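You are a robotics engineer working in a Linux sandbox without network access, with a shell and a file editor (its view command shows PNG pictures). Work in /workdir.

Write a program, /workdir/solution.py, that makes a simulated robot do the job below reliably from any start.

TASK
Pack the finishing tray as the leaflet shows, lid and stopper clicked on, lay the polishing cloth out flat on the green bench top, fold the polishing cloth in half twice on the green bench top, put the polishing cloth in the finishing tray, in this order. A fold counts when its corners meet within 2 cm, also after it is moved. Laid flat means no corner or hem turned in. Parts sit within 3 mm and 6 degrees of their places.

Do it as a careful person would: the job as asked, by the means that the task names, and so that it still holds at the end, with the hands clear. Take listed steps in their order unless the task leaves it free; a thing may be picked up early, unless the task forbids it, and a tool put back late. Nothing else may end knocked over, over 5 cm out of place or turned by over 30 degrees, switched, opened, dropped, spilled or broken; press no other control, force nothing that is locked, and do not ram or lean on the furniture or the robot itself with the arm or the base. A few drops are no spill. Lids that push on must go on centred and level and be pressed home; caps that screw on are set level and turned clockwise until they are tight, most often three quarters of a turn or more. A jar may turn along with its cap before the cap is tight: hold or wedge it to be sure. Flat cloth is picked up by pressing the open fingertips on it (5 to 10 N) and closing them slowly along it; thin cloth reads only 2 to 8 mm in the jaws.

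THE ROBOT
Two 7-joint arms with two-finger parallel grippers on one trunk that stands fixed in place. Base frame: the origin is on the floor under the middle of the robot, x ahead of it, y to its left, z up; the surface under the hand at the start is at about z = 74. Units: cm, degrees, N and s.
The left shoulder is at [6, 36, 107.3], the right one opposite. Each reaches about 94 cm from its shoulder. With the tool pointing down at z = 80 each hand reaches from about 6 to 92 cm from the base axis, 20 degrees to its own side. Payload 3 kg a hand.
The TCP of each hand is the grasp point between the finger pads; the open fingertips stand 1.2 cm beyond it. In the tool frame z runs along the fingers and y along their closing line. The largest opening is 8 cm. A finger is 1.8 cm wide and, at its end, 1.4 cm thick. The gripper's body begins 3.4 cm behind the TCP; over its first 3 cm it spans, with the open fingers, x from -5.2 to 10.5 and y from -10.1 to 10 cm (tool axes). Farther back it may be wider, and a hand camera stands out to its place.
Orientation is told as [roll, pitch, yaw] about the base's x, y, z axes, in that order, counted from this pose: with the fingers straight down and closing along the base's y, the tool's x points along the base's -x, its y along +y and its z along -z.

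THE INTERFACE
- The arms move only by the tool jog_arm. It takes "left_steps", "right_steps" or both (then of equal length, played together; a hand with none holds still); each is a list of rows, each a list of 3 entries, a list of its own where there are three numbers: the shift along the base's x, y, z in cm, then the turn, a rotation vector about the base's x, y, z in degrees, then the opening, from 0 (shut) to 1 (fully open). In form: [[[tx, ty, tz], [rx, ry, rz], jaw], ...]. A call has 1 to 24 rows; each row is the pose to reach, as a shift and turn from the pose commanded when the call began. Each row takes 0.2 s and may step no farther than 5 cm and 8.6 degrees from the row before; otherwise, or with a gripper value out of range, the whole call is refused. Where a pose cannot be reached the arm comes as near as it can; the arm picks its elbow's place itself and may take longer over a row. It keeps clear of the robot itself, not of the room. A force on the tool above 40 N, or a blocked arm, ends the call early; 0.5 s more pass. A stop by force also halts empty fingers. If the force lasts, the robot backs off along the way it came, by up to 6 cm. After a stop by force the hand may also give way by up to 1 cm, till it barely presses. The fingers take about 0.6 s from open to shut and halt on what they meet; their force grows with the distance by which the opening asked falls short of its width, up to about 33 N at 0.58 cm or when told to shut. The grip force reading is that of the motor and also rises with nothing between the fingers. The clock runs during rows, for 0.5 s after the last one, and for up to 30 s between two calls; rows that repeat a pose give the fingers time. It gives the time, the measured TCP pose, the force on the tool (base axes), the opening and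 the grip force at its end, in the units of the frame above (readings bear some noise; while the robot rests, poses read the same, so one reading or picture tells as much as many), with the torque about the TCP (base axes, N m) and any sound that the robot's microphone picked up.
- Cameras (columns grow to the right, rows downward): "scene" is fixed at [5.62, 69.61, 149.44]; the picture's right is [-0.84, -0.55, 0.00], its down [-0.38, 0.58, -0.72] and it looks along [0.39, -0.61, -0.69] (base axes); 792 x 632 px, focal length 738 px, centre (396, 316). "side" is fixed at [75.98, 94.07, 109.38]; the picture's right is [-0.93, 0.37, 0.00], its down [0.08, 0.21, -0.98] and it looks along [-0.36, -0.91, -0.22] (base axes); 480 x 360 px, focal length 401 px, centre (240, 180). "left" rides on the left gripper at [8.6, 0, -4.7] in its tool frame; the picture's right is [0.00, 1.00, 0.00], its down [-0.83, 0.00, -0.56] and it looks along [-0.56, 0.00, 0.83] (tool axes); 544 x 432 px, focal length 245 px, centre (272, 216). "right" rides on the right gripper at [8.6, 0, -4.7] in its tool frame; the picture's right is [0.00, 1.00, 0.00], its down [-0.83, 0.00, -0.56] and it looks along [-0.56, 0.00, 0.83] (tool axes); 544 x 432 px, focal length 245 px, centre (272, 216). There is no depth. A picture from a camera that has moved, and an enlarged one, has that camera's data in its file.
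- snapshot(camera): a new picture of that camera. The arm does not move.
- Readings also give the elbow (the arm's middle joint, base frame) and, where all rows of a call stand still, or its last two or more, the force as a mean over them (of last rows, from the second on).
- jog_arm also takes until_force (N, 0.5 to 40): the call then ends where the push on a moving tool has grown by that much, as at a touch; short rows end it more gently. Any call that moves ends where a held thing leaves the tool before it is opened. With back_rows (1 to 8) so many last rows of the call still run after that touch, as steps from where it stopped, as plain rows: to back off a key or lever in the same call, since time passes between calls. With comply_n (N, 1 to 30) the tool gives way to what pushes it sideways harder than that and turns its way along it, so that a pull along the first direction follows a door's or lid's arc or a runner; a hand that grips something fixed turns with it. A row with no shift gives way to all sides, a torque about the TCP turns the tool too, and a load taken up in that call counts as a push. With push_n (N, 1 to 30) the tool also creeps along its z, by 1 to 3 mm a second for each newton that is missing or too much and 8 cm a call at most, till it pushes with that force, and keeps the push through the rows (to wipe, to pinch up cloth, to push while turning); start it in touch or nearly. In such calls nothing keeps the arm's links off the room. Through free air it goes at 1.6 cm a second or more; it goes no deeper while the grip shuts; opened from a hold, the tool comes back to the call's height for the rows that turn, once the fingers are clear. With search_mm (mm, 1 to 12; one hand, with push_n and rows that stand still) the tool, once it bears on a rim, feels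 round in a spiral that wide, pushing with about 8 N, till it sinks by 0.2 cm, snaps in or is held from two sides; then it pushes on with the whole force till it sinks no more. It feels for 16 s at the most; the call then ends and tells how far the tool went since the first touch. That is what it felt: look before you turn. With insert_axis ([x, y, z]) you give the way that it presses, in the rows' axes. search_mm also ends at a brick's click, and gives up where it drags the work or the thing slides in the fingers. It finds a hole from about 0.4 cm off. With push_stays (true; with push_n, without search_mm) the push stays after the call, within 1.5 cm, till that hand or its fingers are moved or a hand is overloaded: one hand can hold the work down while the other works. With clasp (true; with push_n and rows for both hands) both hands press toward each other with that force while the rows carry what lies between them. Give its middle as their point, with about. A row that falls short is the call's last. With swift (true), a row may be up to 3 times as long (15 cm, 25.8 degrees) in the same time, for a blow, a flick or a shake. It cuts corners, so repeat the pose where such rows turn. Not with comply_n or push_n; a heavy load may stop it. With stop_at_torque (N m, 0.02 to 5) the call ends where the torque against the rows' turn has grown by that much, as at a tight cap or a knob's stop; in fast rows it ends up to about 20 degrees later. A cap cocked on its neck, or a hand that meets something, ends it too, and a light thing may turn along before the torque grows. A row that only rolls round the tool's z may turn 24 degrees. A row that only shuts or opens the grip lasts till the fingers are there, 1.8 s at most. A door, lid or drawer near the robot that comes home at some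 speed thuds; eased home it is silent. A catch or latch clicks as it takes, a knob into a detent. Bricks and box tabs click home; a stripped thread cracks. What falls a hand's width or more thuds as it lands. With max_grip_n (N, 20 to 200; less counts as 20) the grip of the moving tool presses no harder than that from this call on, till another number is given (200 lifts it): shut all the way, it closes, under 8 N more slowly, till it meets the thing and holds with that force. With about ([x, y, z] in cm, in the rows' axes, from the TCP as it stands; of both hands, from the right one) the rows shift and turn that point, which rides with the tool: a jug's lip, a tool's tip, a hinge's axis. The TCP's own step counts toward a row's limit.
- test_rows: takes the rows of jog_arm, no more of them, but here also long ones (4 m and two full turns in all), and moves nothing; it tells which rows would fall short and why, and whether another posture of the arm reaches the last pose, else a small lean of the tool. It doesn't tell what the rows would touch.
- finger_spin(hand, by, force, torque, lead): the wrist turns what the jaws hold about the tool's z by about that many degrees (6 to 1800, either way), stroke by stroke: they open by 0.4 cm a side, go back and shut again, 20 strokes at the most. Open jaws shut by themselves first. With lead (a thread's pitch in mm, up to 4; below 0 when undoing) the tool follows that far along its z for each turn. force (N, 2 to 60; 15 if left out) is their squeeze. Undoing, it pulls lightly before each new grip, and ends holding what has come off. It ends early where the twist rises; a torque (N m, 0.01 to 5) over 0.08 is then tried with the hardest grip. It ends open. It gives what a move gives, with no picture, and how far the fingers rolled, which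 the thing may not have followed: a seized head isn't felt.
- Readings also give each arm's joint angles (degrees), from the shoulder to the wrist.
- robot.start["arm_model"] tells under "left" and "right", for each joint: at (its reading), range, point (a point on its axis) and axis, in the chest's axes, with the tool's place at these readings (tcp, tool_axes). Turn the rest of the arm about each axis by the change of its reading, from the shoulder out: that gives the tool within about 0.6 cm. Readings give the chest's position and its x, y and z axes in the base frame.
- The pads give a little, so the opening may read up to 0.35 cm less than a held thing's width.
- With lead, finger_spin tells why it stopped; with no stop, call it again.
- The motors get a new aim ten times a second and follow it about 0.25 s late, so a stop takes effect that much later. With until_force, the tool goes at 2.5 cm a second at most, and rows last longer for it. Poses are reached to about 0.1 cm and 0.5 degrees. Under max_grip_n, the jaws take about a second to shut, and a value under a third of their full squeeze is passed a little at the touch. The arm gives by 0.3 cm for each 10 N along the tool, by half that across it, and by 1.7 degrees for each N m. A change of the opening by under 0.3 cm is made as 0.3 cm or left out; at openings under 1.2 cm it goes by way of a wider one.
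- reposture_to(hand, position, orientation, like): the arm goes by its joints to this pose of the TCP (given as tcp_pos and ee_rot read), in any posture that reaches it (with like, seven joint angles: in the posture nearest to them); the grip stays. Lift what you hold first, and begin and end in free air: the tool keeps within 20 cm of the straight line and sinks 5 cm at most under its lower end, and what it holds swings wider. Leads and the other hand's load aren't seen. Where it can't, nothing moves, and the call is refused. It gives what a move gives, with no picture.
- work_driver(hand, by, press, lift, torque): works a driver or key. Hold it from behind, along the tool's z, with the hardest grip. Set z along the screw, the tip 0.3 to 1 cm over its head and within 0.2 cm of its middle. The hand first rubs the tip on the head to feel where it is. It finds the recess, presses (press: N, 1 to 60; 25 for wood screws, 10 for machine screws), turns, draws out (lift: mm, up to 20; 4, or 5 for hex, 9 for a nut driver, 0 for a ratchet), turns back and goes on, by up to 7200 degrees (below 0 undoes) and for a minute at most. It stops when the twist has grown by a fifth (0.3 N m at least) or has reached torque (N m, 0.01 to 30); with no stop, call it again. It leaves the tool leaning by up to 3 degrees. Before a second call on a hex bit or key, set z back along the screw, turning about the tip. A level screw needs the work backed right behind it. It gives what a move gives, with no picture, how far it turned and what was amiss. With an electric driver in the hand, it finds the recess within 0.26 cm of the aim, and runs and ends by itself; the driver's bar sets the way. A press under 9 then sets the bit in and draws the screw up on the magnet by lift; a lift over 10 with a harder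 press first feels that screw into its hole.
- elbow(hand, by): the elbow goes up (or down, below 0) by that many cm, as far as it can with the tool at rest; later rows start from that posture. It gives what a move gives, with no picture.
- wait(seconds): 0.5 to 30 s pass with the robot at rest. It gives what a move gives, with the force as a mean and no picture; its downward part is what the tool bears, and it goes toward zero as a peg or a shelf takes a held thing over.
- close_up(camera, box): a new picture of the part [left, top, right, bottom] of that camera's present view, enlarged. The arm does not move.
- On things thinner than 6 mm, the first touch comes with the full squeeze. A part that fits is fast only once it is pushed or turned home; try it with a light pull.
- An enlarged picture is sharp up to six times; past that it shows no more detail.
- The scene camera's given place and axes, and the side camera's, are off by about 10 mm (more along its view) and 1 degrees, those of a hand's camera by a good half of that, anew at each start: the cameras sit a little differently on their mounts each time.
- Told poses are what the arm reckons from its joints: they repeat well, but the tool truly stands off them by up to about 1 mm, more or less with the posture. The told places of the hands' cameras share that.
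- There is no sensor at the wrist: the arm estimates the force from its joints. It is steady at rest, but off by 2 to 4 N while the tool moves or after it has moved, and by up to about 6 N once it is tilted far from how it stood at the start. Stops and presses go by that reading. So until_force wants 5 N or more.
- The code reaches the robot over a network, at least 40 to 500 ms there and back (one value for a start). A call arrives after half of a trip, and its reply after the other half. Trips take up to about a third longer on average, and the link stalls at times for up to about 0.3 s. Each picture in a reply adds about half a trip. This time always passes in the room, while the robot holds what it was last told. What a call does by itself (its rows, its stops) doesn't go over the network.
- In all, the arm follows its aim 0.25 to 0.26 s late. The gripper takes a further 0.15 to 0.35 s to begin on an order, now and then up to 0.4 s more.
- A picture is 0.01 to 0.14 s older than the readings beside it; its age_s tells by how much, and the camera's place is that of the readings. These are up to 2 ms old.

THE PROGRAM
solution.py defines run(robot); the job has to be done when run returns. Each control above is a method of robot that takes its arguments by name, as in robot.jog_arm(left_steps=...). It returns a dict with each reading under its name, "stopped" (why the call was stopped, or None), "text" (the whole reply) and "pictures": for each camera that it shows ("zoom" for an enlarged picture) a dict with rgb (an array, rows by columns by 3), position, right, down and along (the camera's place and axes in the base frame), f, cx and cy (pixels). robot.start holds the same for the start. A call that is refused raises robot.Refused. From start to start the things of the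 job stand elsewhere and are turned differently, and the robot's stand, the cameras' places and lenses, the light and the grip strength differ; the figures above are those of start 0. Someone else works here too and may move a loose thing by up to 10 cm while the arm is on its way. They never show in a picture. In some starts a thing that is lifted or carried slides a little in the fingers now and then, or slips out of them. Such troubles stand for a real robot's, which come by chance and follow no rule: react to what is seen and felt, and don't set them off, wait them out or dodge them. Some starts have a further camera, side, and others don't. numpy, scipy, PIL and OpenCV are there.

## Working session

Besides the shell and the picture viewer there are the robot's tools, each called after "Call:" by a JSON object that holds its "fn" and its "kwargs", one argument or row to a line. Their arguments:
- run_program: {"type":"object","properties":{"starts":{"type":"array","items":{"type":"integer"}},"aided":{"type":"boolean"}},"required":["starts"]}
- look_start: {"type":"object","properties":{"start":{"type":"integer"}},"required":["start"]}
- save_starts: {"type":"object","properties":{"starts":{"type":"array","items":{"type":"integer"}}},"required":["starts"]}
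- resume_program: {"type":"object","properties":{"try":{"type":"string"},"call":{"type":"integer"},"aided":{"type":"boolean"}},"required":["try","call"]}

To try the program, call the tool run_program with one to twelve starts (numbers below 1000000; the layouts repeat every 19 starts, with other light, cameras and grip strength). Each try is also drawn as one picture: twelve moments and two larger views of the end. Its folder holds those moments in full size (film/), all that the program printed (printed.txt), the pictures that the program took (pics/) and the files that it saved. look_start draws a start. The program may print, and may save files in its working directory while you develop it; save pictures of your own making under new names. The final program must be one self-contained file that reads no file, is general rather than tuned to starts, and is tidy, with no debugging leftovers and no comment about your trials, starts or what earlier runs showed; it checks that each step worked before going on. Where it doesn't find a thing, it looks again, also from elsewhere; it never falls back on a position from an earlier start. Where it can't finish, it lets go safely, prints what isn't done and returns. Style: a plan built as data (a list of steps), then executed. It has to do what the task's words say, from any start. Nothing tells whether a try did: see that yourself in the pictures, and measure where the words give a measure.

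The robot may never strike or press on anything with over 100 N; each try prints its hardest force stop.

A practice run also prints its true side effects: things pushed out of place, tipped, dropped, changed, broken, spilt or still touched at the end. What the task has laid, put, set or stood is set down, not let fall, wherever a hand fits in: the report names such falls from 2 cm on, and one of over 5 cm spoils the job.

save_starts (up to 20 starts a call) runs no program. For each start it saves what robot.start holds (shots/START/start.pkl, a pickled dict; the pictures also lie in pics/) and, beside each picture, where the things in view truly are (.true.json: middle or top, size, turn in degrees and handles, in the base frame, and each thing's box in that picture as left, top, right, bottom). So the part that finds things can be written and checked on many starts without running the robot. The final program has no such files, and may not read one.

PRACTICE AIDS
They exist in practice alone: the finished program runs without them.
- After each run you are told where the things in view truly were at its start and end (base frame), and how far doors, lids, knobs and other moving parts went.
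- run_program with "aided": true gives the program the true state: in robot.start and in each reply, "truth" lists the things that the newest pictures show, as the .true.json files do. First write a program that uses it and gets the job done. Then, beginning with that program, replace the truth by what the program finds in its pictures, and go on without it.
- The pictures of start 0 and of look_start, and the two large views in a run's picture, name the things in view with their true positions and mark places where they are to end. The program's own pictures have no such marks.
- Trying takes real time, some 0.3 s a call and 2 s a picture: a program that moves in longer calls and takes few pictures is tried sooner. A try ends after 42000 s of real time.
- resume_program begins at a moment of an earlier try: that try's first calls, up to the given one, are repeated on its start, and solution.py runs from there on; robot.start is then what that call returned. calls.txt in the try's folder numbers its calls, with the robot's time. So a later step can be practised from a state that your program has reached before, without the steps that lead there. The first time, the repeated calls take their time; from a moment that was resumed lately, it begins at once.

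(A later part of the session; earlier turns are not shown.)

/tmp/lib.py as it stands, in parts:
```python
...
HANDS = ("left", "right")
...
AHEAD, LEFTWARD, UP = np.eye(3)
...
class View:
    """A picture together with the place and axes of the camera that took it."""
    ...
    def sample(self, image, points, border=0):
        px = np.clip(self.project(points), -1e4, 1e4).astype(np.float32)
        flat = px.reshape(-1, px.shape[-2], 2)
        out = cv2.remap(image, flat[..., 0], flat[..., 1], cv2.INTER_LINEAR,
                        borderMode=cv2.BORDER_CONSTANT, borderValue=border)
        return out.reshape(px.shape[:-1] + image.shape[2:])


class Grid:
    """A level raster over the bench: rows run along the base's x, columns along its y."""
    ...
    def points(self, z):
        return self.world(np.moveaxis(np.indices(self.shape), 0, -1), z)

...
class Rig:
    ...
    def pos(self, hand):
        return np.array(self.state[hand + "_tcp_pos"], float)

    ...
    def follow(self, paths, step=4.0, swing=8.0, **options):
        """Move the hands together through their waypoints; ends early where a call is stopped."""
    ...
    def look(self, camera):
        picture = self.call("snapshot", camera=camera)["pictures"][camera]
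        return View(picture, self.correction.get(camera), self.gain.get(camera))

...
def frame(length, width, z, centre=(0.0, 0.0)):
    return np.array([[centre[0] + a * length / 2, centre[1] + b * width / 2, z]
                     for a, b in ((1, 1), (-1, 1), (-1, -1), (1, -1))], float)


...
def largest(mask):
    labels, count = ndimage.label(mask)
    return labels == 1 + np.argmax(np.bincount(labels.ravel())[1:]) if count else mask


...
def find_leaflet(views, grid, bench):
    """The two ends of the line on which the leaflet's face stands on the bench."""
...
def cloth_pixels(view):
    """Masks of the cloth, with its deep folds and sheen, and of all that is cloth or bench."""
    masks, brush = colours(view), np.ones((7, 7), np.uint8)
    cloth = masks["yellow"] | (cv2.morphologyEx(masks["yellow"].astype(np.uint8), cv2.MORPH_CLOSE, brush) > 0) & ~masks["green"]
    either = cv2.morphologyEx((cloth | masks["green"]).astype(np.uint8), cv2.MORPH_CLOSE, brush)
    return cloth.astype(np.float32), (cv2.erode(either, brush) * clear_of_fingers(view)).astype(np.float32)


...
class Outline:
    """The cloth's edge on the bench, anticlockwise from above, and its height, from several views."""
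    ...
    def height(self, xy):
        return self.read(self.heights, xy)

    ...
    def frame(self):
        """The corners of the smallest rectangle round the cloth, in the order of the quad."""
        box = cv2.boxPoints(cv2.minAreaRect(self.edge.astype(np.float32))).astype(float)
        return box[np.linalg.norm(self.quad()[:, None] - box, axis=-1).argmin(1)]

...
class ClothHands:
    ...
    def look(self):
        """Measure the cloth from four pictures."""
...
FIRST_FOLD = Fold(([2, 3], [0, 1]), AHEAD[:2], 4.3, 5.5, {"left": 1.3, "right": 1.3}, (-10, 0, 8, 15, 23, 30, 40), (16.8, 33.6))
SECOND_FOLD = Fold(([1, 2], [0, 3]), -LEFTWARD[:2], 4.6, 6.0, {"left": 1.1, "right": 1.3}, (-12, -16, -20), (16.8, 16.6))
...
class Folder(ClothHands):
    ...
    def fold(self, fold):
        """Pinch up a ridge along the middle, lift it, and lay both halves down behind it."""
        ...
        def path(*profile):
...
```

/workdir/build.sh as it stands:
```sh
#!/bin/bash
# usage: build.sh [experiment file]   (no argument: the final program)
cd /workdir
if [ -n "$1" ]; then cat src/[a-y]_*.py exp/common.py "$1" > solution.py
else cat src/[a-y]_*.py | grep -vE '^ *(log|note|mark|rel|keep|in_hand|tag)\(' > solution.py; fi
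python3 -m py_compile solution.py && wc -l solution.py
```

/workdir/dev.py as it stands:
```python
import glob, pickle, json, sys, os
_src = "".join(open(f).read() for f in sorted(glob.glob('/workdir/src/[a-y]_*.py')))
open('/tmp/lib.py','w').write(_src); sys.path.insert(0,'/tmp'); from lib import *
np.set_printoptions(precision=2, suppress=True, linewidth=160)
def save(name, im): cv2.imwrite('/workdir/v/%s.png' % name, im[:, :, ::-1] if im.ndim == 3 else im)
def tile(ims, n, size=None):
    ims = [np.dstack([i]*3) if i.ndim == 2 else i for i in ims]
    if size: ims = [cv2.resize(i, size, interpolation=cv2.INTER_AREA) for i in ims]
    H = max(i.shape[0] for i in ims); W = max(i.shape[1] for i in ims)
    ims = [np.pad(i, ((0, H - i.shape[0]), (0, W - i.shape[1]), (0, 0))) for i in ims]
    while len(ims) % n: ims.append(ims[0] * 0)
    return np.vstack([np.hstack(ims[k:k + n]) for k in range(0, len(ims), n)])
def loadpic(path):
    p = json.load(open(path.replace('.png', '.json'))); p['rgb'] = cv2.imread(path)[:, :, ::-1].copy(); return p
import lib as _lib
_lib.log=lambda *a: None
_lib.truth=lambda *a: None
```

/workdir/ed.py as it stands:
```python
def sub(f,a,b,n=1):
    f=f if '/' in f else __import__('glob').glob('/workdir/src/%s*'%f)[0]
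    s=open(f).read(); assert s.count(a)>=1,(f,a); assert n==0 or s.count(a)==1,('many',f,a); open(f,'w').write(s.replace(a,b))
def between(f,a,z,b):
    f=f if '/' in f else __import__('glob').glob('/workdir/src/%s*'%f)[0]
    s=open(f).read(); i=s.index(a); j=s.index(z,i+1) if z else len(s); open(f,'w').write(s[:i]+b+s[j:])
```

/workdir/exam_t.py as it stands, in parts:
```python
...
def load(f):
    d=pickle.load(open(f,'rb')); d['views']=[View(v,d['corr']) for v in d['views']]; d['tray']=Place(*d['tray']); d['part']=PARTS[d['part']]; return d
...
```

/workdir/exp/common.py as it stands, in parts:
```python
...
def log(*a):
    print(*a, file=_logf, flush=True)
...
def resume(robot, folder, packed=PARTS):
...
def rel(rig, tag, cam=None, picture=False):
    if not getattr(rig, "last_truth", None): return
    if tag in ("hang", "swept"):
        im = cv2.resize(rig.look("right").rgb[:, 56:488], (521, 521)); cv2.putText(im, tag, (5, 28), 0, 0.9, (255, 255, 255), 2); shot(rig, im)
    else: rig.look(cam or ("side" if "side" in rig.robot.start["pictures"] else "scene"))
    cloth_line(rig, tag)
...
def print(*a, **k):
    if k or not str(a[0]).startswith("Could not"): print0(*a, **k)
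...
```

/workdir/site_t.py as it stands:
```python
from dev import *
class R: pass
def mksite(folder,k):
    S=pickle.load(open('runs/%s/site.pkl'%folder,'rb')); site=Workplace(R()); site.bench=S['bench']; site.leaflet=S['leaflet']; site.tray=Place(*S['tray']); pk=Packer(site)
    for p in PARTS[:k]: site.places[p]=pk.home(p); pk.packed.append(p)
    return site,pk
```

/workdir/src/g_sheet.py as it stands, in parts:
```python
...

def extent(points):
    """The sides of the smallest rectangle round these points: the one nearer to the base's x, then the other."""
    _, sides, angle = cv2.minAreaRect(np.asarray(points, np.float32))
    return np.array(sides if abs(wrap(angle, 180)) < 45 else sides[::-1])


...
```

View /workdir/v/a.png

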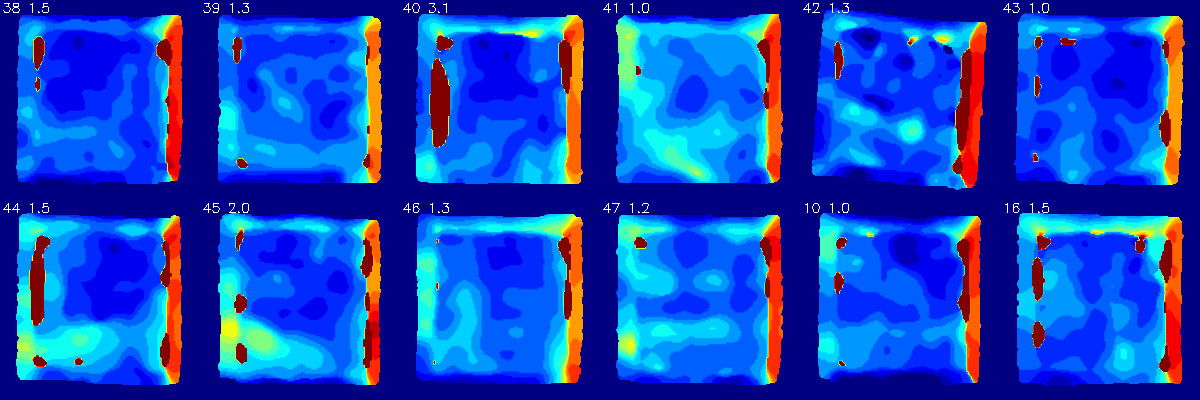

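```bash
cd /workdir && cat > stat3.py <<'E'
import glob,re,sys,numpy as np
for f in sorted(glob.glob('runs/%s/log.txt'%sys.argv[1])):
    out=[];prev=''
    for l in open(f):
        m=re.search(r'CLOTH #(\d+) (?:look\d+ )?(fold|tray|swept|\w+).*spread (\S+) top (\S+)',l)
        if m and (m[2] in('fold','drag') or m[2]=='tray' and prev=='swept'):
            C=np.array([[float(x) for x in c.split(',')] for c in re.findall(r'-?[\d.]+,-?[\d.]+,-?[\d.]+',l)]); D=C-np.median(C,0)
            out.append('%s #%s %s '%(m[2][0],m[1],m[3])+' '.join('%+.0f,%+.0f/%.0f'%(10*d[0],10*d[1],10*(c[2]-.6*(m[2]=='tray'))) for d,c in zip(D,C)))
        if m: prev=m[2]
    if out: print(f[5:-8].replace('_start',':'),' || '.join(out))
E
./py stat3.py '191*'; ./py stat3.py '179*'; grep -E "^CLOTH.*(fold|hang)" runs/191_start40/log.txt | tail -4 | cut -c1-200;  grep -E "^CLOTH.*(fold|hang)" runs/191_start45/log.txt | tail -4 | cut -c1-200; grep poses runs/191_start45/log.txt | tail -2
```

```text
191:38 f #450 1.5 -1,+1/2 +1,-1/2 -5,-13/1 +1,+1/3 || t #466 1.1 -1,-1/3 +0,+0/2 -2,-9/1 +2,+1/3
191:39 f #599 1.3 -2,+4/2 +3,-0/1 +1,-9/1 -1,+1/3 || t #615 1.1 -4,+2/3 +1,-2/2 +1,-8/1 -1,+2/4
191:40 f #772 3.1 +0,-2/1 -1,+4/5 -6,+2/4 +13,-22/0 || t #787 0.6 +1,-1/2 +0,+2/4 -2,+2/4 -1,-1/1
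191:41 f #356 1.0 -1,+6/3 +0,-1/5 -0,-4/1 +1,+1/2 || t #372 0.7 -2,+3/3 +2,-3/5 -1,+0/1 +1,+0/2
191:42 f #558 1.3 -1,+3/1 +1,+2/10 -1,-7/1 +2,-2/1 || t #572 1.3 -1,+1/3 +5,+1/12 -1,-2/1 +1,-1/2
191:43 f #600 1.0 -2,-9/1 +0,+0/3 +0,+1/2 +2,+0/1 || t #615 0.6 -0,-6/1 +1,+0/3 -0,+0/2 +2,+0/1
191:44 f #1377 1.5 +1,-10/1 +4,-2/5 -1,+2/8 -1,+2/9 || t #1393 1.4 +1,-10/1 +1,-1/6 -2,+1/9 -1,+0/10
191:45 f #672 2.0 +0,+3/2 -1,+1/1 -5,-16/1 +3,-1/3 || t #688 3.5 +2,+4/4 -2,+2/1 -3,-7/1 +32,-2/4
191:46 f #745 1.3 -2,-11/1 +2,+1/3 -1,+1/1 +1,-1/1 || t #762 0.8 -0,-5/1 +2,+1/3 -0,+1/2 +1,-1/1
191:47 f #564 1.2 +0,-10/2 +0,+1/4 -1,+2/5 +2,-0/5 || t #579 0.6 +1,-3/3 -2,+1/4 -1,-0/5 +2,+2/5
179:10 f #346 1.0 -1,+1/5 +1,+1/7 -1,-7/1 +1,-1/1 || t #361 0.8 -1,+1/6 +1,+1/8 -1,-3/1 +1,-1/1
179:16 f #326 1.5 +0,-0/1 +5,+1/2 +0,+1/3 +0,-13/1 || t #341 0.5 -4,-1/2 +1,+0/2 -1,+2/3 +1,-2/1
179:18 f #703 1.2 -2,+4/2 +4,-2/11 -2,-4/1 +1,+2/1 || t #719 1.2 -1,+2/2 +6,-2/10 -1,-1/1 +1,+1/1
CLOTH #726 hang 30.0,-10.7,1.8 29.8,22.3,1.4 30.1,23.0,1.8 29.5,-9.9,2.0 | pairs 0.9 1.0 top 18.2 open 0.07
CLOTH #736 look27 fold A0.51 slack 8.7 ext [16.7 34.1] 45.1,-10.7,0.4 44.5,22.6,0.1 44.3,23.2,0.1 44.9,-9.8,1.3 | pairs 0.6 1.3 top 1.3 open 0.52
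CLOTH #761 hang 41.3,24.8,1.5 40.6,27.8,1.3 39.9,27.5,1.5 41.2,24.3,2.0 | spread 3.6 top 18.2 open 0.05
CLOTH #772 look28 fold A0.25 slack 12.2 ext [16.9 16.6] 40.7,12.6,0.1 40.6,13.2,0.5 40.1,13.0,0.4 42.0,10.6,0.0 | spread 3.1 top 1.5 open 0.26
CLOTH #625 hang 17.5,23.0,2.3 17.2,-10.2,1.7 15.7,-10.3,2.5 14.6,22.5,2.9 | pairs 1.7 3.0 top 18.3 open 0.11
CLOTH #635 look21 fold A0.50 slack 9.0 ext [16.6 33.9] 29.8,23.4,0.1 29.1,-10.2,0.3 29.6,-10.3,0.5 29.7,22.6,0.2 | pairs 0.5 0.8 top 1.4 open 0.50
CLOTH #660 hang 25.7,27.5,1.2 25.4,27.0,1.1 25.8,25.4,2.2 26.0,28.3,1.9 | spread 2.9 top 18.3 open 0.06
CLOTH #672 look22 fold A0.24 slack 12.7 ext [17.  16.1] 25.4,13.2,0.2 25.3,13.0,0.1 24.9,11.3,0.1 25.7,12.8,0.3 | spread 2.0 top 1.9 open 0.25
poses [('left', array([44.7,  5.8, 75.5]), -182, array([-0.21,  0.01, -0.98])), ('right', array([30.2,  6.3, 75.5]), -2, array([ 0.21, -0.01, -0.98]))]
poses [('right', array([32.9, -2.9, 75.6]), 0, array([-0.17,  0.05, -0.98]))]
```

```bash
cd /workdir && for r in 45 39; do tac runs/191_start$r/log.txt | sed '/^poses/q' | tac | grep -E "^#|^pinch" | grep -v snapshot | sed -E 's/ t=[0-9]+ \([0-9]+s\)//; s/L\[.*R\[/R[/; s/ +/ /g' | cut -c1-170 | head -11; done; grep -h -B3 "swept" runs/191*/log.txt runs/179*/log.txt | grep "^pinch" | tr '\n' ';'; grep -h "^pinch right" runs/191*/log.txt runs/179*/log.txt | cut -c12- | tr '\n' ';'
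```

```text
#676 r [29.81, -2.88, 100.9] [3, 10, 1] w4.58 F[-1.0, 0.7, -2.3] e10 
#677 reposture_to r [29.82, -2.86, 100.9] [3, 10, 1] w4.58 F[-0.7, 0.2, -2.1] e-3 
#678 r [32.88, -2.99, 84.97] [3, 10, 1] w4.58 F[-1.4, 2.7, -2.2] e1 
#679 r [32.91, -2.92, 77.14] [3, 10, 1] w4.58 F[-1.6, 1.8, -1.0] e2 
#680 r [32.89, -2.98, 75.62] [3, 10, 1] w4.58 F[-1.1, 2.1, -0.5] e2 
#681 r [32.83, -0.78, 75.57] [3, 10, 1] w0.27 F[-1.9, -1.5, 7.8] e3 
pinch right stretch 38 tare -1.0 z -0.01 w 0.27
#682 r [32.76, -0.78, 77.81] [3, 10, 1] w0.26 F[-1.3, 2.1, -3.4] e2 
pinched 0.26
#684 r [33.62, -27.06, 80.41] [0, 10, 0] w0.26 F[-0.5, 1.6, -2.6] e-0 
#685 r [33.56, -49.05, 76.74] [0, 10, 0] w0.26 F[-1.3, 3.0, -1.4] e-1 
#603 r [34.87, -7.32, 101.0] [3, 0, 0] w4.64 F[-0.4, 0.7, 1.2] e24 
#604 reposture_to r [34.83, -7.33, 101.01] [3, 0, 0] w4.64 F[0.2, 1.2, 1.9] e-6 
#605 r [37.92, -7.31, 84.95] [3, 0, 0] w4.64 F[-1.6, -0.1, 2.2] e2 
#606 r [37.96, -7.33, 76.96] [3, 0, -1] w4.64 F[1.0, 0.3, 0.7] e4 
#607 r [37.88, -7.36, 75.56] [3, 0, 0] w4.64 F[0.6, -0.5, 1.5] e4 
#608 r [37.93, -5.11, 75.48] [4, 0, 0] w0.36 F[0.3, -0.7, 8.9] e4 
pinch right stretch 37 tare 0.7 z 0.04 w 0.36
#609 r [37.89, -5.16, 77.82] [3, 0, 0] w0.33 F[-0.6, -0.6, 1.2] e4 
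pinched 0.33
#611 r [38.79, -28.46, 80.27] [0, 0, -2] w0.33 F[0.1, 0.6, 2.1] e2 
#612 r [38.18, -49.19, 76.61] [0, 0, -2] w0.33 F[0.2, 1.1, 1.2] e1 
pinch right stretch 36 tare 2.2 z -0.02 w 0.35;pinched 0.29;pinch right stretch 37 tare 0.7 z 0.04 w 0.36;pinched 0.33;pinch right stretch 46 tare -0.6 z -0.04 w 0.42;pinched 0.38;pinch right stretch 41 tare -0.8 z -0.01 w 0.32;pinched 0.29;pinch right stretch 36 tare 0.6 z -0.08 w 0.31;pinched 0.29;pinch right stretch 40 tare -0.6 z -0.01 w 0.45;pinched 0.4;pinch right stretch 36 tare -1.0 z -0.00 w 0.29;pinched 0.25;pinch right stretch 38 tare -1.0 z -0.01 w 0.27;pinched 0.26;pinch right stretch 37 tare 0.4 z -0.05 w 0.34;pinched 0.28;pinch right stretch 36 tare 0.5 z -0.00 w 0.33;pinched 0.29;pinch right stretch 36 tare 0.4 z 0.01 w 0.52;pinched 0.47;pinch right stretch 36 tare 0.2 z -0.04 w 0.51;pinched 0.46;pinch right stretch 38 tare 1.2 z -0.02 w 0.31;pinched 0.28; stretch 36 tare 2.2 z -0.02 w 0.35; stretch 37 tare 0.7 z 0.04 w 0.36; stretch 46 tare -0.6 z -0.04 w 0.42; stretch 41 tare -0.8 z -0.01 w 0.32; stretch 36 tare 0.6 z -0.08 w 0.31; stretch 40 tare -0.6 z -0.01 w 0.45; stretch 36 tare -1.0 z -0.00 w 0.29; stretch 38 tare -1.0 z -0.01 w 0.27; stretch 37 tare 0.4 z -0.05 w 0.34; stretch 36 tare 0.5 z -0.00 w 0.33; stretch 36 tare 0.4 z 0.01 w 0.52; stretch 36 tare 0.2 z -0.04 w 0.51; stretch 38 tare 1.2 z -0.02 w 0.31;
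```

```bash
cd /workdir && cat > tray_t.py <<'E'
from site_t import *
import re
ims=[];jm=[]
for r in [r for a in sys.argv[1:] for r in sorted(glob.glob('runs/%s*'%a))]:
    fs=sorted(glob.glob(r+'/tray_*.pkl'))
    if not fs: continue
    d=pickle.load(open(fs[-1],'rb')); t=d['truth']; v=View(*d['view'])
    if t['centre'][1]>-20: continue
    c=np.array(t['centre'][:2]); g=Grid(c-10,c+10,0.125); P=g.points(75.4)[:160,:160]
    im=v.sample(v.rgb,P); m=largest(v.sample(cloth_pixels(v)[0],P)>0.5); inner=ndimage.distance_transform_edt(m)*0.125>1.2
    s=ndimage.gaussian_gradient_magnitude(np.log(im[...,:2].mean(-1)+4),2.0)/0.125*inner
    far=inner&(P[...,1]>c[1]-2)
    print(r[-2:],'%.2f %.2f'%(s.max(),np.percentile(s[far],98)),end=' | ')
    ims.append(im[::-1,::-1]); jm.append(cv2.applyColorMap(np.clip(s*255/0.5,0,255).astype(np.uint8),cv2.COLORMAP_JET)[::-1,::-1,::-1])
save('a',tile([np.vstack(p) for p in zip(ims,jm)],7))
E
./py tray_t.py 191 179
```

```text
38 0.14 0.08 | 39 0.16 0.08 | 40 0.14 0.10 | 41 0.13 0.09 | 42 0.15 0.09 | 43 0.13 0.07 | 44 0.20 0.10 | 45 0.84 0.56 | 46 0.13 0.08 | 47 0.15 0.11 | 10 0.13 0.08 | 16 0.10 0.06 | 18 0.14 0.08 | 
```

View /workdir/v/a.png

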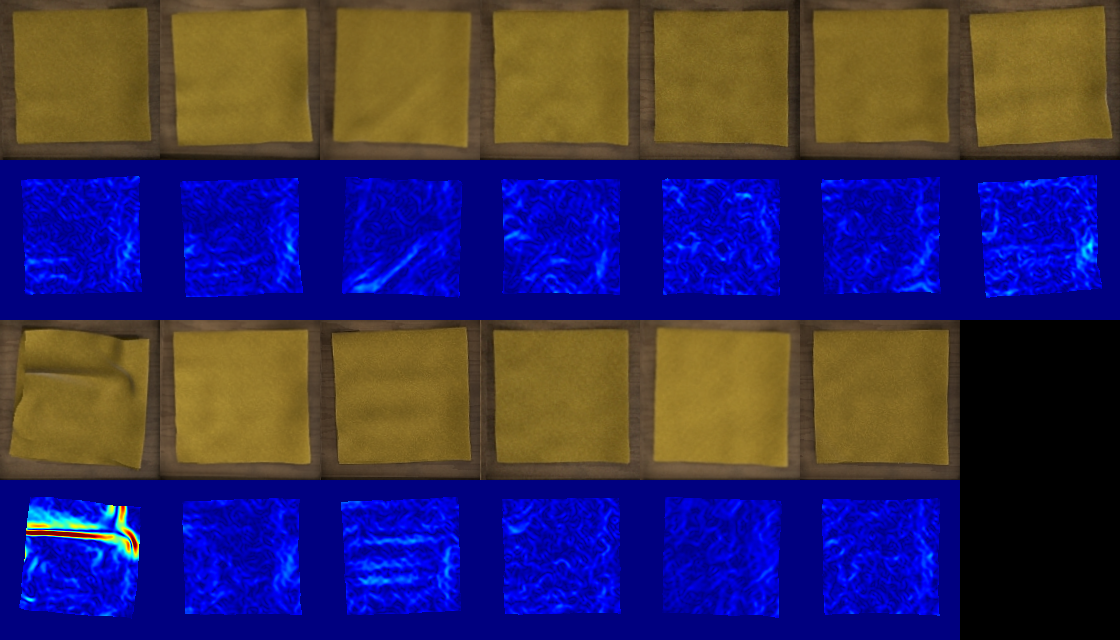

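```bash
cd /workdir && cat > /tmp/e.py <<'E'
from ed import *
sub('g_','''def extent(points):''','''def creasing(view, grid, z, inside):
    """How steeply the shading changes, per cm, along the sharpest lines on this part of the cloth."""
    grey = np.log(view.sample(view.rgb, grid.points(z))[..., :2].mean(-1) + 4)
    return np.percentile(ndimage.gaussian_gradient_magnitude(grey, 0.25 / grid.cell)[inside], 98) / grid.cell


def extent(points):''')
E
./py /tmp/e.py; cat > /tmp/b.py <<'E'
from site_t import *
import re
from multiprocessing import Pool
def job(a):
    r,n,kind,sp=a
    s=r if os.path.exists('runs/%s/site.pkl'%r) else sorted(glob.glob('runs/1[0-9][0-9]_start%s/site.pkl'%re.search(r'start(\d+)',r)[1]))[-1].split('/')[1]
    site,_=mksite(s,5)
    d=pickle.load(open('runs/%s/look_%02d.pkl'%(r,n),'rb')); V=[View(*v) for v in d['views']]; o=Outline(V,site)
    ex=extent(o.edge)-(SECOND_FOLD if kind=='spread' else FIRST_FOLD).size
    return kind[0],float(sp),r[:3]+r[-2:],'%.2f'%max(creasing(v,o.grid,74.4,o.depths>1.5) for v in V[:2]),'%.1f,%.1f'%tuple(ex)
A=[]
for f in sorted(glob.glob('runs/1[6-9]*/log.txt')):
    for l in open(f):
        m=re.search(r'CLOTH #\d+ look(\d+) fold.*(spread|pairs \S+) (\S+)',l)
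        if m and (m[2]=='spread' or f[5:8]>='179'): A.append((f.split('/')[1],int(m[1]),m[2],m[3]))
print(' | '.join(' '.join(map(str,r[:2]+r[3:])) for r in sorted(Pool(2).map(job,A))))
E
./py /tmp/b.py
```

```text
p 0.2 0.07 -0.1,0.3 | p 0.4 0.08 -0.0,0.3 | p 0.4 0.12 -0.2,0.3 | p 0.4 0.13 0.0,0.2 | p 0.5 0.10 -0.2,0.2 | p 0.5 0.07 -0.2,0.2 | p 0.5 0.08 -0.0,0.3 | p 0.6 0.08 -0.1,0.0 | p 0.7 0.08 0.1,0.2 | p 0.8 0.11 -0.2,0.3 | p 0.9 0.07 -0.2,0.3 | p 0.9 0.08 -0.3,0.3 | p 0.9 0.09 0.2,0.4 | p 0.9 0.10 0.2,0.3 | p 0.9 0.08 0.2,0.1 | p 1.0 0.07 0.1,0.3 | p 1.0 0.07 0.0,0.4 | p 1.2 0.08 0.1,0.3 | p 1.3 0.08 -0.1,0.5 | s 1.0 0.10 0.1,-0.4 | s 1.0 0.08 0.1,-0.1 | s 1.0 0.08 0.2,-0.1 | s 1.2 0.09 0.0,-0.1 | s 1.2 0.13 0.1,-0.1 | s 1.3 0.09 -0.1,-0.4 | s 1.3 0.11 0.0,0.1 | s 1.3 0.08 0.1,0.0 | s 1.5 0.10 -0.2,0.2 | s 1.5 0.07 0.3,-0.2 | s 1.5 0.09 0.1,-0.1 | s 1.5 0.11 0.1,-0.1 | s 1.6 0.09 0.2,-0.1 | s 1.7 0.09 -0.0,-0.2 | s 1.7 0.08 0.0,-0.1 | s 1.9 0.08 0.2,-0.1 | s 2.0 0.10 -0.0,0.1 | s 2.0 0.11 0.2,-0.5 | s 2.1 0.12 0.2,0.8 | s 2.2 0.10 0.2,-0.3 | s 2.4 0.09 -0.1,0.2 | s 2.5 0.11 0.2,0.2 | s 2.8 0.10 0.2,-0.3 | s 3.1 0.13 0.2,-0.0 | s 3.1 0.08 0.1,-0.0 | s 3.2 0.14 0.6,-0.3 | s 3.5 0.10 0.7,0.6 | s 3.6 0.10 1.0,0.7 | s 4.4 0.10 0.0,0.2 | s 4.8 0.17 1.0,0.8 | s 5.8 0.15 -0.1,0.8 | s 7.3 0.48 1.5,3.0 | s 8.3 0.26 1.7,2.7
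```

```bash
cd /workdir && grep -E "^#76[0-5]" runs/191_start40/log.txt | cut -c1-150; grep -E "^#66[0-4]" runs/191_start45/log.txt | cut -c1-150; cat > exp/d1.py <<'E'
def run(robot):
    rig, site, pk = resume(robot, "191_start40")
    rel(rig, "drag")
    for k in range(4):
        rig.follow({h: [(rig.pos(h) - 2.5 * LEFTWARD, None, 0.0)] for h in HANDS}, step=1.2); rel(rig, "drag")
E
./build.sh exp/d1.py
```

```text
#760 wait t=1547 (7s) l [56.11, 27.11, 91.72] [0, -12, -180] w0.24 F[-4.8, 3.2, 0.1] e-0 r [40.89, 26.96, 91.85] [0, -20, 0] w0.38 F[4.0, 0.5, -1.1] e
#762  t=1553 (26s) l [56.2, -1.96, 76.07] [0, -12, 180] w0.24 F[-6.8, 4.5, 0.4] e1 r [40.88, -1.82, 76.27] [0, -20, 0] w0.42 F[7.3, 2.0, 1.5] e1  
#763  t=1555 (9s) l [56.53, -3.68, 76.07] [0, -12, -180] w3.33 F[-0.2, 4.1, 0.9] e1 r [40.42, -3.69, 76.05] [0, -20, 0] w3.36 F[-0.7, 0.5, 0.2] e-2  
#764  t=1557 (3s) l [56.34, -3.54, 84.54] [0, -12, -180] w3.33 F[1.5, 2.6, -1.7] e1 r [40.7, -3.63, 84.55] [0, -20, 0] w3.36 F[-0.2, 0.3, -0.9] e1  
#765  t=1559 (1s) l [56.31, -3.5, 102.01] [0, -12, -180] w3.33 F[0.6, 3.0, -0.9] e1 r [40.74, -3.64, 102.01] [0, -20, 0] w3.36 F[1.0, 1.6, 0.0] e1  
#661  t=1370 (13s) l [41.14, 10.31, 87.64] [0, -12, -180] w0.21 F[-5.3, 0.7, -0.2] e1 r [25.89, 10.34, 87.67] [0, -12, 0] w0.30 F[4.2, 0.5, -1.3] e2  
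#662  t=1373 (15s) l [41.16, -1.69, 76.13] [0, -12, -180] w0.21 F[-4.7, 1.1, 1.5] e5 r [25.9, -1.57, 76.08] [0, -12, 0] w0.30 F[4.3, 0.5, 0.8] e1  
#663  t=1375 (7s) l [41.32, -3.41, 76.01] [0, -12, 180] w3.33 F[0.5, 0.9, -1.0] e5 r [25.67, -3.46, 76.08] [0, -12, 0] w3.28 F[-0.4, 0.4, 0.1] e-1  
#664  t=1377 (2s) l [41.15, -3.34, 84.54] [0, -12, 180] w3.33 F[0.9, 1.2, -0.8] e4 r [25.83, -3.31, 84.46] [0, -12, 0] w3.28 F[-1.2, -0.1, -1.1] e1  
2633 solution.py
```

Call:
{"fn": "resume_program", "kwargs": {
  "try": "191_start40",
  "call": 762,
  "aided": true
}}

```text
start 40: the program ran to its end; ended at 1559 s after 10 calls; force stops 0; side effects: polishing cloth is still touched; picture: runs/192_start40/film.png
truly, at the start (base frame, cm): wax tin middle [40.1, 36.7, 76.0], turned -25.0 degrees; teak oil bottle middle [66.0, 49.0, 78.1], turned 96.0 degrees; cork rubbing block middle [61.5, 20.6, 75.8], turned 120.0 degrees; wax tin lid middle [49.4, 39.3, 74.6], turned -59.0 degrees; bottle stopper middle [46.2, 15.9, 75.2], turned -52.0 degrees; polishing cloth middle [70.7, 36.4, 75.8], its own corners [[63.7, 42.3, 74.1], [58.7, 35.1, 75.8], [78.6, 32.0, 74.0], [72.4, 45.9, 74.1]], 24% lying open; green bench top top [63.5, 5.0, 74.0], turned -90.0 degrees; finishing tray top [48.5, -28.0, 74.6], turned -90.0 degrees; leaflet middle [82.1, 0.1, 87.3], turned -89.0 degrees; finishing tray middle [52.0, -28.0, 75.4], turned -90.0 degrees
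truly, at the end (base frame, cm): wax tin middle [63.2, -20.5, 77.2], turned -78.0 degrees; teak oil bottle middle [63.1, -28.4, 79.3], turned 102.0 degrees; cork rubbing block middle [63.1, -35.7, 77.0], turned 90.0 degrees; wax tin lid middle [63.2, -20.5, 79.0], turned -115.0 degrees; bottle stopper middle [63.1, -28.4, 83.4], turned -84.0 degrees; polishing cloth middle [48.3, -5.0, 74.3], its own corners [[40.8, 2.8, 74.1], [40.7, 3.3, 74.4], [40.3, 3.4, 74.4], [42.1, 0.7, 74.0]], 25% lying open; green bench top top [63.5, 5.0, 74.0], turned -90.0 degrees; finishing tray middle [52.0, -28.0, 75.4], turned -90.0 degrees; leaflet middle [82.1, 0.1, 87.3], turned -89.0 degrees
```

```bash
cd /workdir; ./py stat3.py '192*'; cat > shots.py <<'E'
from dev import *
r=glob.glob('runs/%s*'%sys.argv[1])[0]; n=int(sys.argv[3]) if len(sys.argv)>3 else 4; s=1200//n
save('a',tile([cv2.imread('%s/shot_%02d.png'%(r,int(k)))[:,:,::-1] for k in sys.argv[2].split(',')],n,(s,s)))
E
./py shots.py 191_start44 10,13,15,19,23,31,34,38,48,59; grep -E "^smooth" runs/191_start44/log.txt | cut -c8- | head -20 | tr -d ' ' | tr '\n' ' '; grep -E "^#121[3-5]" runs/191_start44/log.txt | cut -c1-260
```

```text
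192:40 d #2 3.2 +0,-3/1 -1,+3/4 -5,+3/5 +13,-23/0 || d #4 3.1 +0,-3/1 -1,+3/4 -4,+3/5 +13,-23/0 || d #6 3.1 +0,-3/1 -0,+3/4 -4,+3/4 +14,-23/0 || d #8 3.2 +0,-2/1 -1,+2/4 -4,+4/4 +14,-22/0 || d #10 3.3 +0,-2/1 -0,+2/4 -5,+4/4 +14,-23/0
[3,0][[-5.3,0.8],[-4.6,-1.3]] [2,1][[1.1,1.3],[2.3,-1.1]] [3,0][[-0.5,0.6],[-1.6,-0.7]] [2,3][[0.7,1.0],[-0.5,0.5]] [2,1][[0.5,0.7],[2.0,-0.8]] [3,0][[-1.5,0.7],[-2.0,-0.5]] [2,3][[0.5,1.0],[-0.5,0.6]] [3,0][[-3.5,1.1],[-4.2,-0.7]] [2,1][[0.9,2.4],[4.0,-1.3]] [3,0][[-2.4,1.3],[-3.8,-0.2]] [3,0][[-2.9,0.2],[-2.0,-1.2]] [2,1][[0.7,2.2],[4.1,-1.8]] [3,0][[-2.1,1.0],[-2.8,-0.5]] [3,0][[-4.3,0.6],[-6.1,-0.5]] [3,0][[-2.2,-0.3],[0.0,-1.5]] [2,1][[1.8,0.5],[1.0,-1.1]] [3,0][[-1.8,0.4],[-0.5,-0.9]] [2,1][[2.2,0.4],[0.7,-0.8]] [3,0][[-2.0,0.5],[-1.0,-0.7]] [3,0][[-4.4,2.3],[-3.7,-0.5]] #1213  t=2564 (30s) l [31.6, 11.13, 75.38] [0, 0, -93] w0.22 F[-3.0, -1.2, 5.0] e2  
#1214  t=2567 (11s) r [30.23, -18.02, 75.72] [0, 30, 87] w2.02 F[0.2, -3.6, -2.3] e11 stopped in row 10 (right hand): the force on the tool passed its limit at 5 
#1215  t=2569 (5s) r [30.23, -18.08, 75.67] [0, 30, 87] w1.51 F[-0.2, -1.8, -1.0] e11 stopped in row 5 (right hand): the force on the tool passed its limit at 54 
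```

View /workdir/v/a.png

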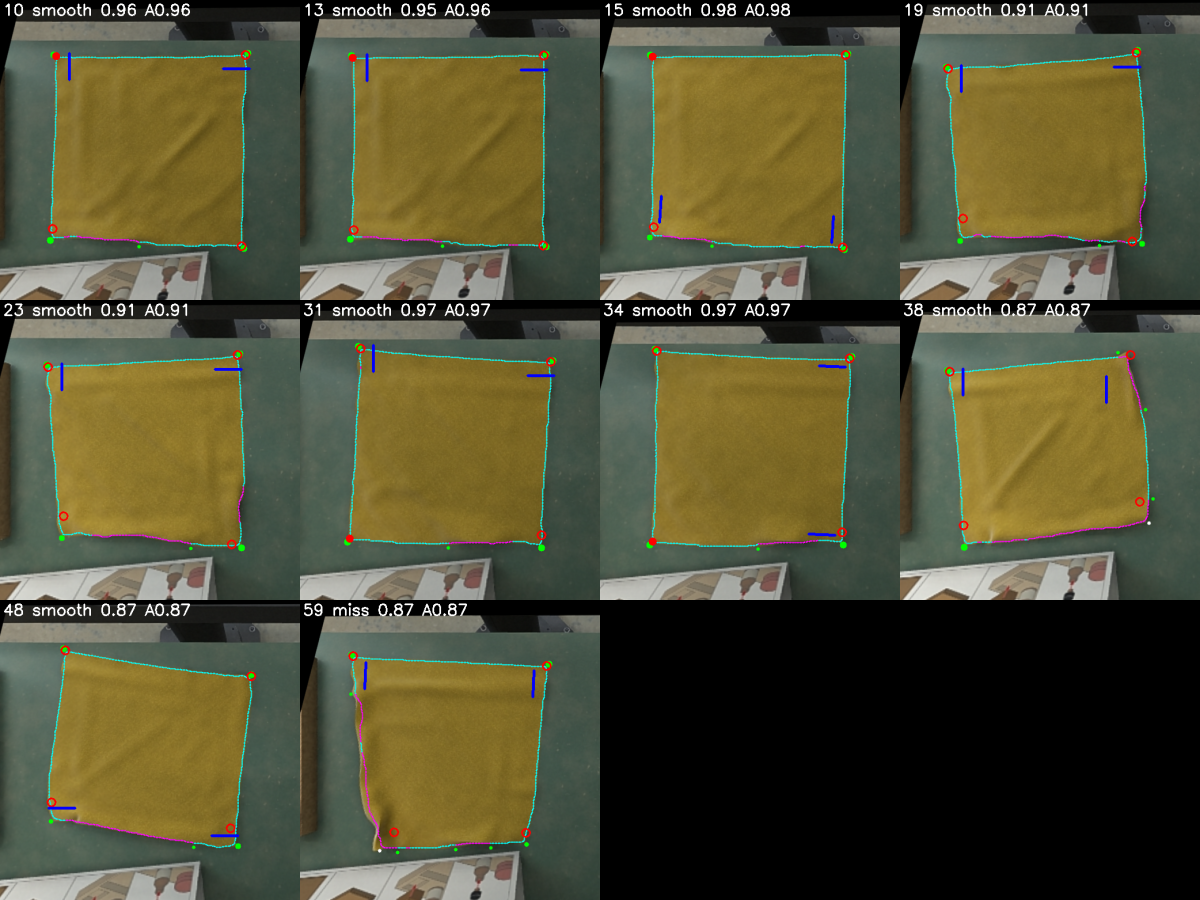

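```bash
cd /workdir && cat > /tmp/b.py <<'E'
from site_t import *
site,_=mksite('191_start44',5); print(site.leaflet.ravel()); last=None
for n in range(1,68):
    d=pickle.load(open('runs/191_start44/look_%02d.pkl'%n,'rb')); V=[View(*v) for v in d['views']]
    L=find_leaflet(V[:2],site.grid,site.bench); x=L[:,0].mean()
    if last is None or abs(x-last)>0.25: print(n,d['tag'],L.ravel().round(1))
    last=x
E
./py /tmp/b.py
```

```text
[ 62.81 -33.25  59.37   8.75]
1  [ 62.6 -34.2  59.    8.8]
23 smooth [ 63.9 -26.5  60.6   8.8]
24 smooth [ 64.6 -33.8  60.6   8.8]
29 ear 2 [ 63.9 -27.   60.7   8.8]
30 smooth [ 64.6 -33.8  60.6   8.8]
37 smooth [ 63.8 -26.5  60.6   8.8]
38 smooth [ 64.6 -34.   60.6   8.8]
46 smooth [ 63.6 -23.2  60.6   8.8]
47 smooth [ 64.6 -33.8  60.6   8.8]
48 smooth [ 63.4 -21.5  60.6   8.8]
49 smooth [ 64.6 -34.5  60.6   8.8]
66 fold [ 63.1 -18.5  60.7   8.5]
```

```bash
cd /workdir && sed -n '/look22 /,/look23 /p' runs/191_start44/log.txt | grep -E "^(#|poses|smooth|joints \[)" | sed -E 's/ t=[0-9]+ \([0-9]+s\)//; s/ +/ /g' | cut -c1-200 | head -12; ./py shots.py 191_start44 22,23 4
```

```text
smooth [2, 1] [[0.7, 2.2], [4.1, -1.8]]
poses [('left', array([55.9, 10.3, 75.5]), 0, array([ 0.26, 0. , -0.97])), ('right', array([ 51.6, -16.3, 75.5]), 90, array([-0. , -0.26, -0.97]))]
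#622 l [52.9, 16.34, 101.07] [0, -15, 0] w0.00 F[-0.6, -0.7, 0.3] e-1 r [48.56, -22.32, 101.02] [0, 15, 90] w0.00 F[-1.9, -1.1, -2.1] e1 
#623 l [55.81, 10.23, 85.02] [0, -15, 0] w0.00 F[-0.4, -0.5, -1.0] e3 r [51.71, -16.24, 85.02] [0, 15, 90] w0.00 F[1.8, -2.8, -1.7] e0 
joints [20.3, 20.6, 5.1, 132.3, -31.9, 15.7, 54.6] [28.7, 16.7, -2.6, 132.4, -20.3, 39.5, -47.0]
#624 l [55.9, 10.43, 76.96] [0, -15, 0] w0.00 F[1.5, 0.3, -1.0] e2 r [51.58, -16.35, 77.03] [0, 15, 90] w0.00 F[1.3, -1.3, 0.0] e0 
#625 l [55.88, 10.28, 75.6] [0, -15, 0] w0.00 F[-0.2, -0.2, 2.5] e1 
#626 r [51.65, -16.2, 75.62] [0, 15, 90] w0.00 F[0.8, -2.1, 0.6] e-0 stopped in row 5 (right hand): TOUCH was asked; the commanded pose now lies 
#627 l [56.66, 12.51, 75.58] [0, -15, 0] w0.00 F[-1.7, -2.1, 4.7] e2 r [55.69, -17.99, 75.75] [-1, 15, 90] w0.00 F[-2.6, -0.8, -0.3] e-0 
#628 l [56.65, 12.55, 81.42] [0, -15, 0] w0.00 F[0.3, 1.6, -1.2] e2 r [55.7, -17.97, 81.63] [0, 15, 90] w0.00 F[-0.1, -1.9, -1.7] e0 
#629 l [56.55, 12.47, 102.08] [0, -15, 0] w0.00 F[0.4, -0.4, -0.6] e0 r [55.63, -18.03, 102.06] [0, 15, 90] w0.00 F[-0.3, -2.2, -1.7] e0 
#630 l [46.31, 16.16, 111.57] [0, 21, 0] w7.96 F[1.0, 0.5, -2.2] e-1 r [46.26, -19.84, 111.48] [0, 21, 0] w7.99 F[0.2, -1.5, -1.8] e0 
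```

```bash
cd /workdir && cat > miss_t.py <<'E'
from dev import *
import re
ims=[]
for f in sorted(glob.glob('runs/%s*/log.txt'%sys.argv[1])):
    shot=0; info=''; mark=0
    for l in open(f):
        if re.match(r'CLOTH #\d+ (look|tray|swept|hang [^g])',l): shot+=1
        if re.match(r'CLOTH #\d+ look',l): mark=shot; info='NOTOUCH'
        if l.startswith('poses'): P=re.findall(r'\]\), (-?\d+), array\(\[([^\]]*)\]',l); P=' '.join('y%s p%.0f'%(a,np.degrees(np.arccos(-float(b.split(',')[2])))) for a,b in P)
        if l.startswith('pinch '): info=re.sub(r'eft stretch|ight stretch|are|pinch','',l.strip())
        if l.startswith('move miss'):
            print(len(ims),f[-10:-8],P,info); im=cv2.imread(f.replace('log.txt','shot_%02d.png'%mark))[:,:,::-1].copy(); cv2.putText(im,str(len(ims)),(5,500),0,1.5,(255,255,255),3); ims.append(im)
save('a',tile(ims[:18],6,(210,210)))
E
./py miss_t.py 191
```

```text
0 38 y-55 p30 y80 p14  l 35 t -1.2 z 0.02 w 0.20 r 51 t 0.5 z 0.07 w 0.00
1 39 y-21 p14 y24 p14  l 35 t 1.7 z 0.09 w 0.00 r 48 t 0.2 z 0.17 w 0.20
2 39 y-91 p0 y134 p30  l 45 t -0.6 z 0.05 w 0.17 r 45 t 1.4 z 0.09 w 0.00
3 42 y-49 p0 y-4 p14  l 59 t -0.6 z 0.04 w 0.00 r 37 t 1.6 z 0.02 w 0.21
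4 43 y-113 p0 y67 p0  l 44 t 0.3 z 0.04 w 0.33 r 56 t -0.2 z 0.18 w 0.00
5 43 y22 p0 y67 p0  l 45 t -0.9 z 0.06 w 0.00 r 58 t 1.3 z 0.21 w 0.00
6 43 y-89 p0 y68 p0  l 45 t 0.9 z 0.10 w 0.20 r 58 t 0.6 z 0.21 w 0.00
7 43 y-87 p0 y71 p0  l 46 t 0.6 z 0.12 w 0.20 r 59 t 1.2 z 0.20 w 0.00
8 43 y-11 p0 y102 p0  l 37 t 0.2 z 0.16 w 0.25 r 60 t -0.7 z 0.10 w 0.00
9 44 y-88 p0 y47 p0  l 44 t 1.0 z 0.13 w 0.22 r 43 t -0.5 z 0.17 w 0.00
10 44 y-45 p14 y0 p14  l 45 t -0.5 z 0.09 w 0.00 r 44 t -1.0 z 0.13 w 0.22
11 44 y-93 p0 y87 p30  l 29 t -0.9 z 0.10 w 0.22 r 31 t -2.4 z 0.04 w 0.00
12 45 y-90 p0 y23 p0  l 35 t 1.3 z 0.17 w 0.00 r 37 t -0.4 z 0.11 w 0.19
13 45 y-94 p0 y-49 p14  l 43 t -0.4 z 0.03 w 0.19 r 42 t -0.5 z 0.10 w 0.00
14 45 y-14 p30 y98 p0  l 36 t -1.5 z 0.11 w 0.19 r 35 t -0.6 z 0.15 w 0.00
15 45 y-66 p0 y114 p14  l 36 t -0.4 z 0.11 w 0.00 r 36 t -2.1 z 0.09 w 0.21
16 46 y7 p0 y187 p0  l 31 t -0.6 z 0.11 w 0.00 r 67 t 0.6 z 0.07 w 0.19
17 46 y-80 p0 y190 p0 NOTOUCH
18 47 y-6 p0 y39 p0  l 42 t -0.2 z 0.04 w 0.37 r 47 t 0.1 z 0.13 w 0.00
19 47 y-76 p0 y-9 p0  l 41 t -0.9 z 0.05 w 0.00 r 47 t -0.7 z 0.12 w 0.20
```

View /workdir/v/a.png

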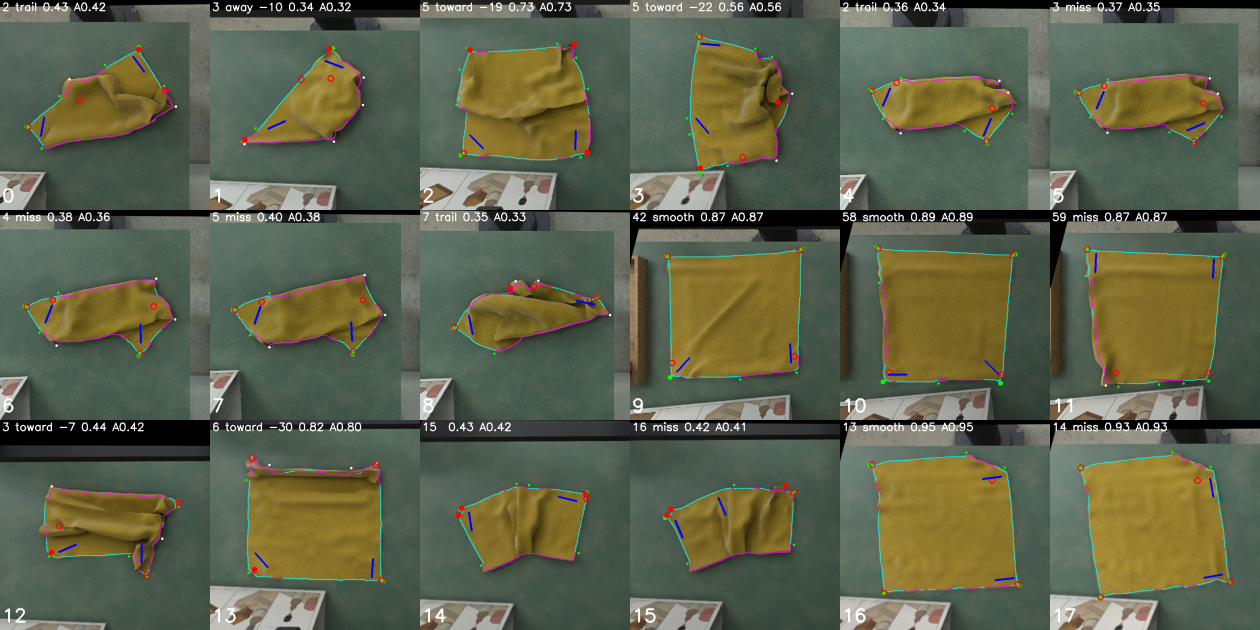

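```bash
cd /workdir && cat > curl_t.py <<'E'
from site_t import *
import re
for f in [f for a in sys.argv[1:] for f in sorted(glob.glob('runs/%s*/log.txt'%a))]:
    r=f.split('/')[1]; out=''
    for l in open(f):
        m=re.search(r'CLOTH #\d+ look(\d+) fold.*(spread|pairs \S+) (\S+)',l)
        if not m: continue
        if m[2]=='spread': out+=' -> '+m[3]; continue
        C=np.array([[float(x) for x in c.split(',')] for c in re.findall(r'-?[\d.]+,-?[\d.]+,-?[\d.]+',l)]); C=C[np.argsort(C[:,1])]
        site,_=mksite(r,5); d=pickle.load(open('runs/%s/look_%02d.pkl'%(r,int(m[1])),'rb')); o=Outline([View(*v) for v in d['views']],site)
        q=o.frame(); out+=' [R %.1f see %.1f, L %.1f see %.1f]'%(C[:2,2].max(),np.median(o.height(q[0]+np.array([[.7,.7],[1,1],[1.3,1.3]]))),C[2:,2].max(),np.median(o.height(q[3]+np.array([[.7,-.7],[1,-1],[1.3,-1.3]]))))
    if out: print(r[-2:],out)
E
./py curl_t.py 191 179; for a in "39 23[6-8]" "46 60[0-2]"; do set -- $a; grep -E "^#$2 " runs/191_start$1/log.txt | sed -E 's/ t=[0-9]+ \([0-9]+s\)//; s/ +/ /g' | cut -c1-220; done; sed -n '/look20 /,/look21 /p' runs/191_start46/log.txt | grep -E "^(pinch|joints \[)" | cut -c1-200;  sed -n '/look3 /,/look4 /p' runs/191_start39/log.txt | grep -E "^(joints \[)"; sed -n '/look59 /,/look60 /p' runs/191_start44/log.txt | grep -E "^(joints \[)"
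```

```text
38  [R 0.2 see 0.3, L 0.1 see 0.2] -> 1.5
39  [R 0.7 see 0.3, L 0.9 see 0.7] [R 0.2 see 0.2, L 0.2 see 0.2] -> 1.3
40  [R 0.1 see 0.1, L 0.2 see 0.7] [R 1.3 see 0.5, L 0.1 see 0.5] -> 3.1
41  [R 0.2 see 0.2, L 0.3 see 0.2] -> 1.0
42  [R 0.6 see 0.5, L 0.9 see 0.5] -> 1.3
43  [R 0.1 see 0.2, L 0.1 see 0.1] -> 1.0
44  [R 0.5 see 0.4, L 0.5 see 0.3] -> 1.5
45  [R 0.6 see 0.4, L 0.8 see 0.7] [R 0.5 see 0.3, L 0.2 see 0.4] -> 2.0
46  [R 0.2 see 0.2, L 0.2 see 0.2] [R 0.1 see 0.2, L 0.1 see 0.1] -> 1.3
47  [R 0.1 see 0.3, L 0.1 see 0.1] -> 1.2
10  [R 0.6 see 0.5, L 0.6 see 0.5] -> 1.0
13  [R 0.1 see 0.4, L 0.8 see 0.4] [R 0.2 see 0.2, L 0.5 see 0.4]
16  [R 0.4 see 0.3, L 0.2 see 0.3] -> 1.5
18  [R 0.2 see 0.3, L 0.8 see 0.3] -> 1.2
#236 r [46.12, -5.89, 75.68] [0, 15, 24] w4.17 F[0.3, 0.2, 3.9] e7 stopped in row 5 (right hand): TOUCH was asked; the commanded pose now lies 
#237 l [31.01, 8.32, 75.64] [0, 14, -21] w3.69 F[-2.1, -0.3, 0.7] e7 stopped in row 5 (left hand): the force on the tool passed its limit at 55 
#238 l [31.03, 8.33, 75.55] [0, 14, -21] w0.00 F[-3.2, 2.6, 16.3] e7 
#600 l [35.4, 14.41, 75.58] [0, 15, -90] w0.19 F[0.1, -0.2, -0.9] e-4 
#601 r [35.45, -14.97, 75.55] [0, 15, 90] w0.22 F[-1.5, 0.6, 5.8] e-6 stopped in row 17 (right hand): the force on the tool passed its limit at 4 
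#602 r [35.46, -14.91, 75.53] [0, 15, 90] w0.22 F[-1.7, -1.6, 12.9] e-6 
joints [68.8, 0.7, -29.6, 155.9, -20.2, 34.9, -33.0] [81.7, 0.4, -43.4, 156.3, -20.6, 34.5, -33.6]
pinch left stretch 33 tare -0.1 z 0.06 w 0.19 right stretch 33 tare 0.8 z 0.04 w 0.22
pinched 0.19 0.22
joints [3.4, 4.2, 41.9, 151.6, 5.5, 39.5, 20.1] [9.8, 22.1, 26.1, 125.7, -8.4, 49.5, 17.5]
joints [21.3, -3.3, 24.0, 164.0, 3.6, 18.9, -50.9] [-5.1, -2.2, 50.6, 158.5, -24.6, 48.8, -21.7]
```

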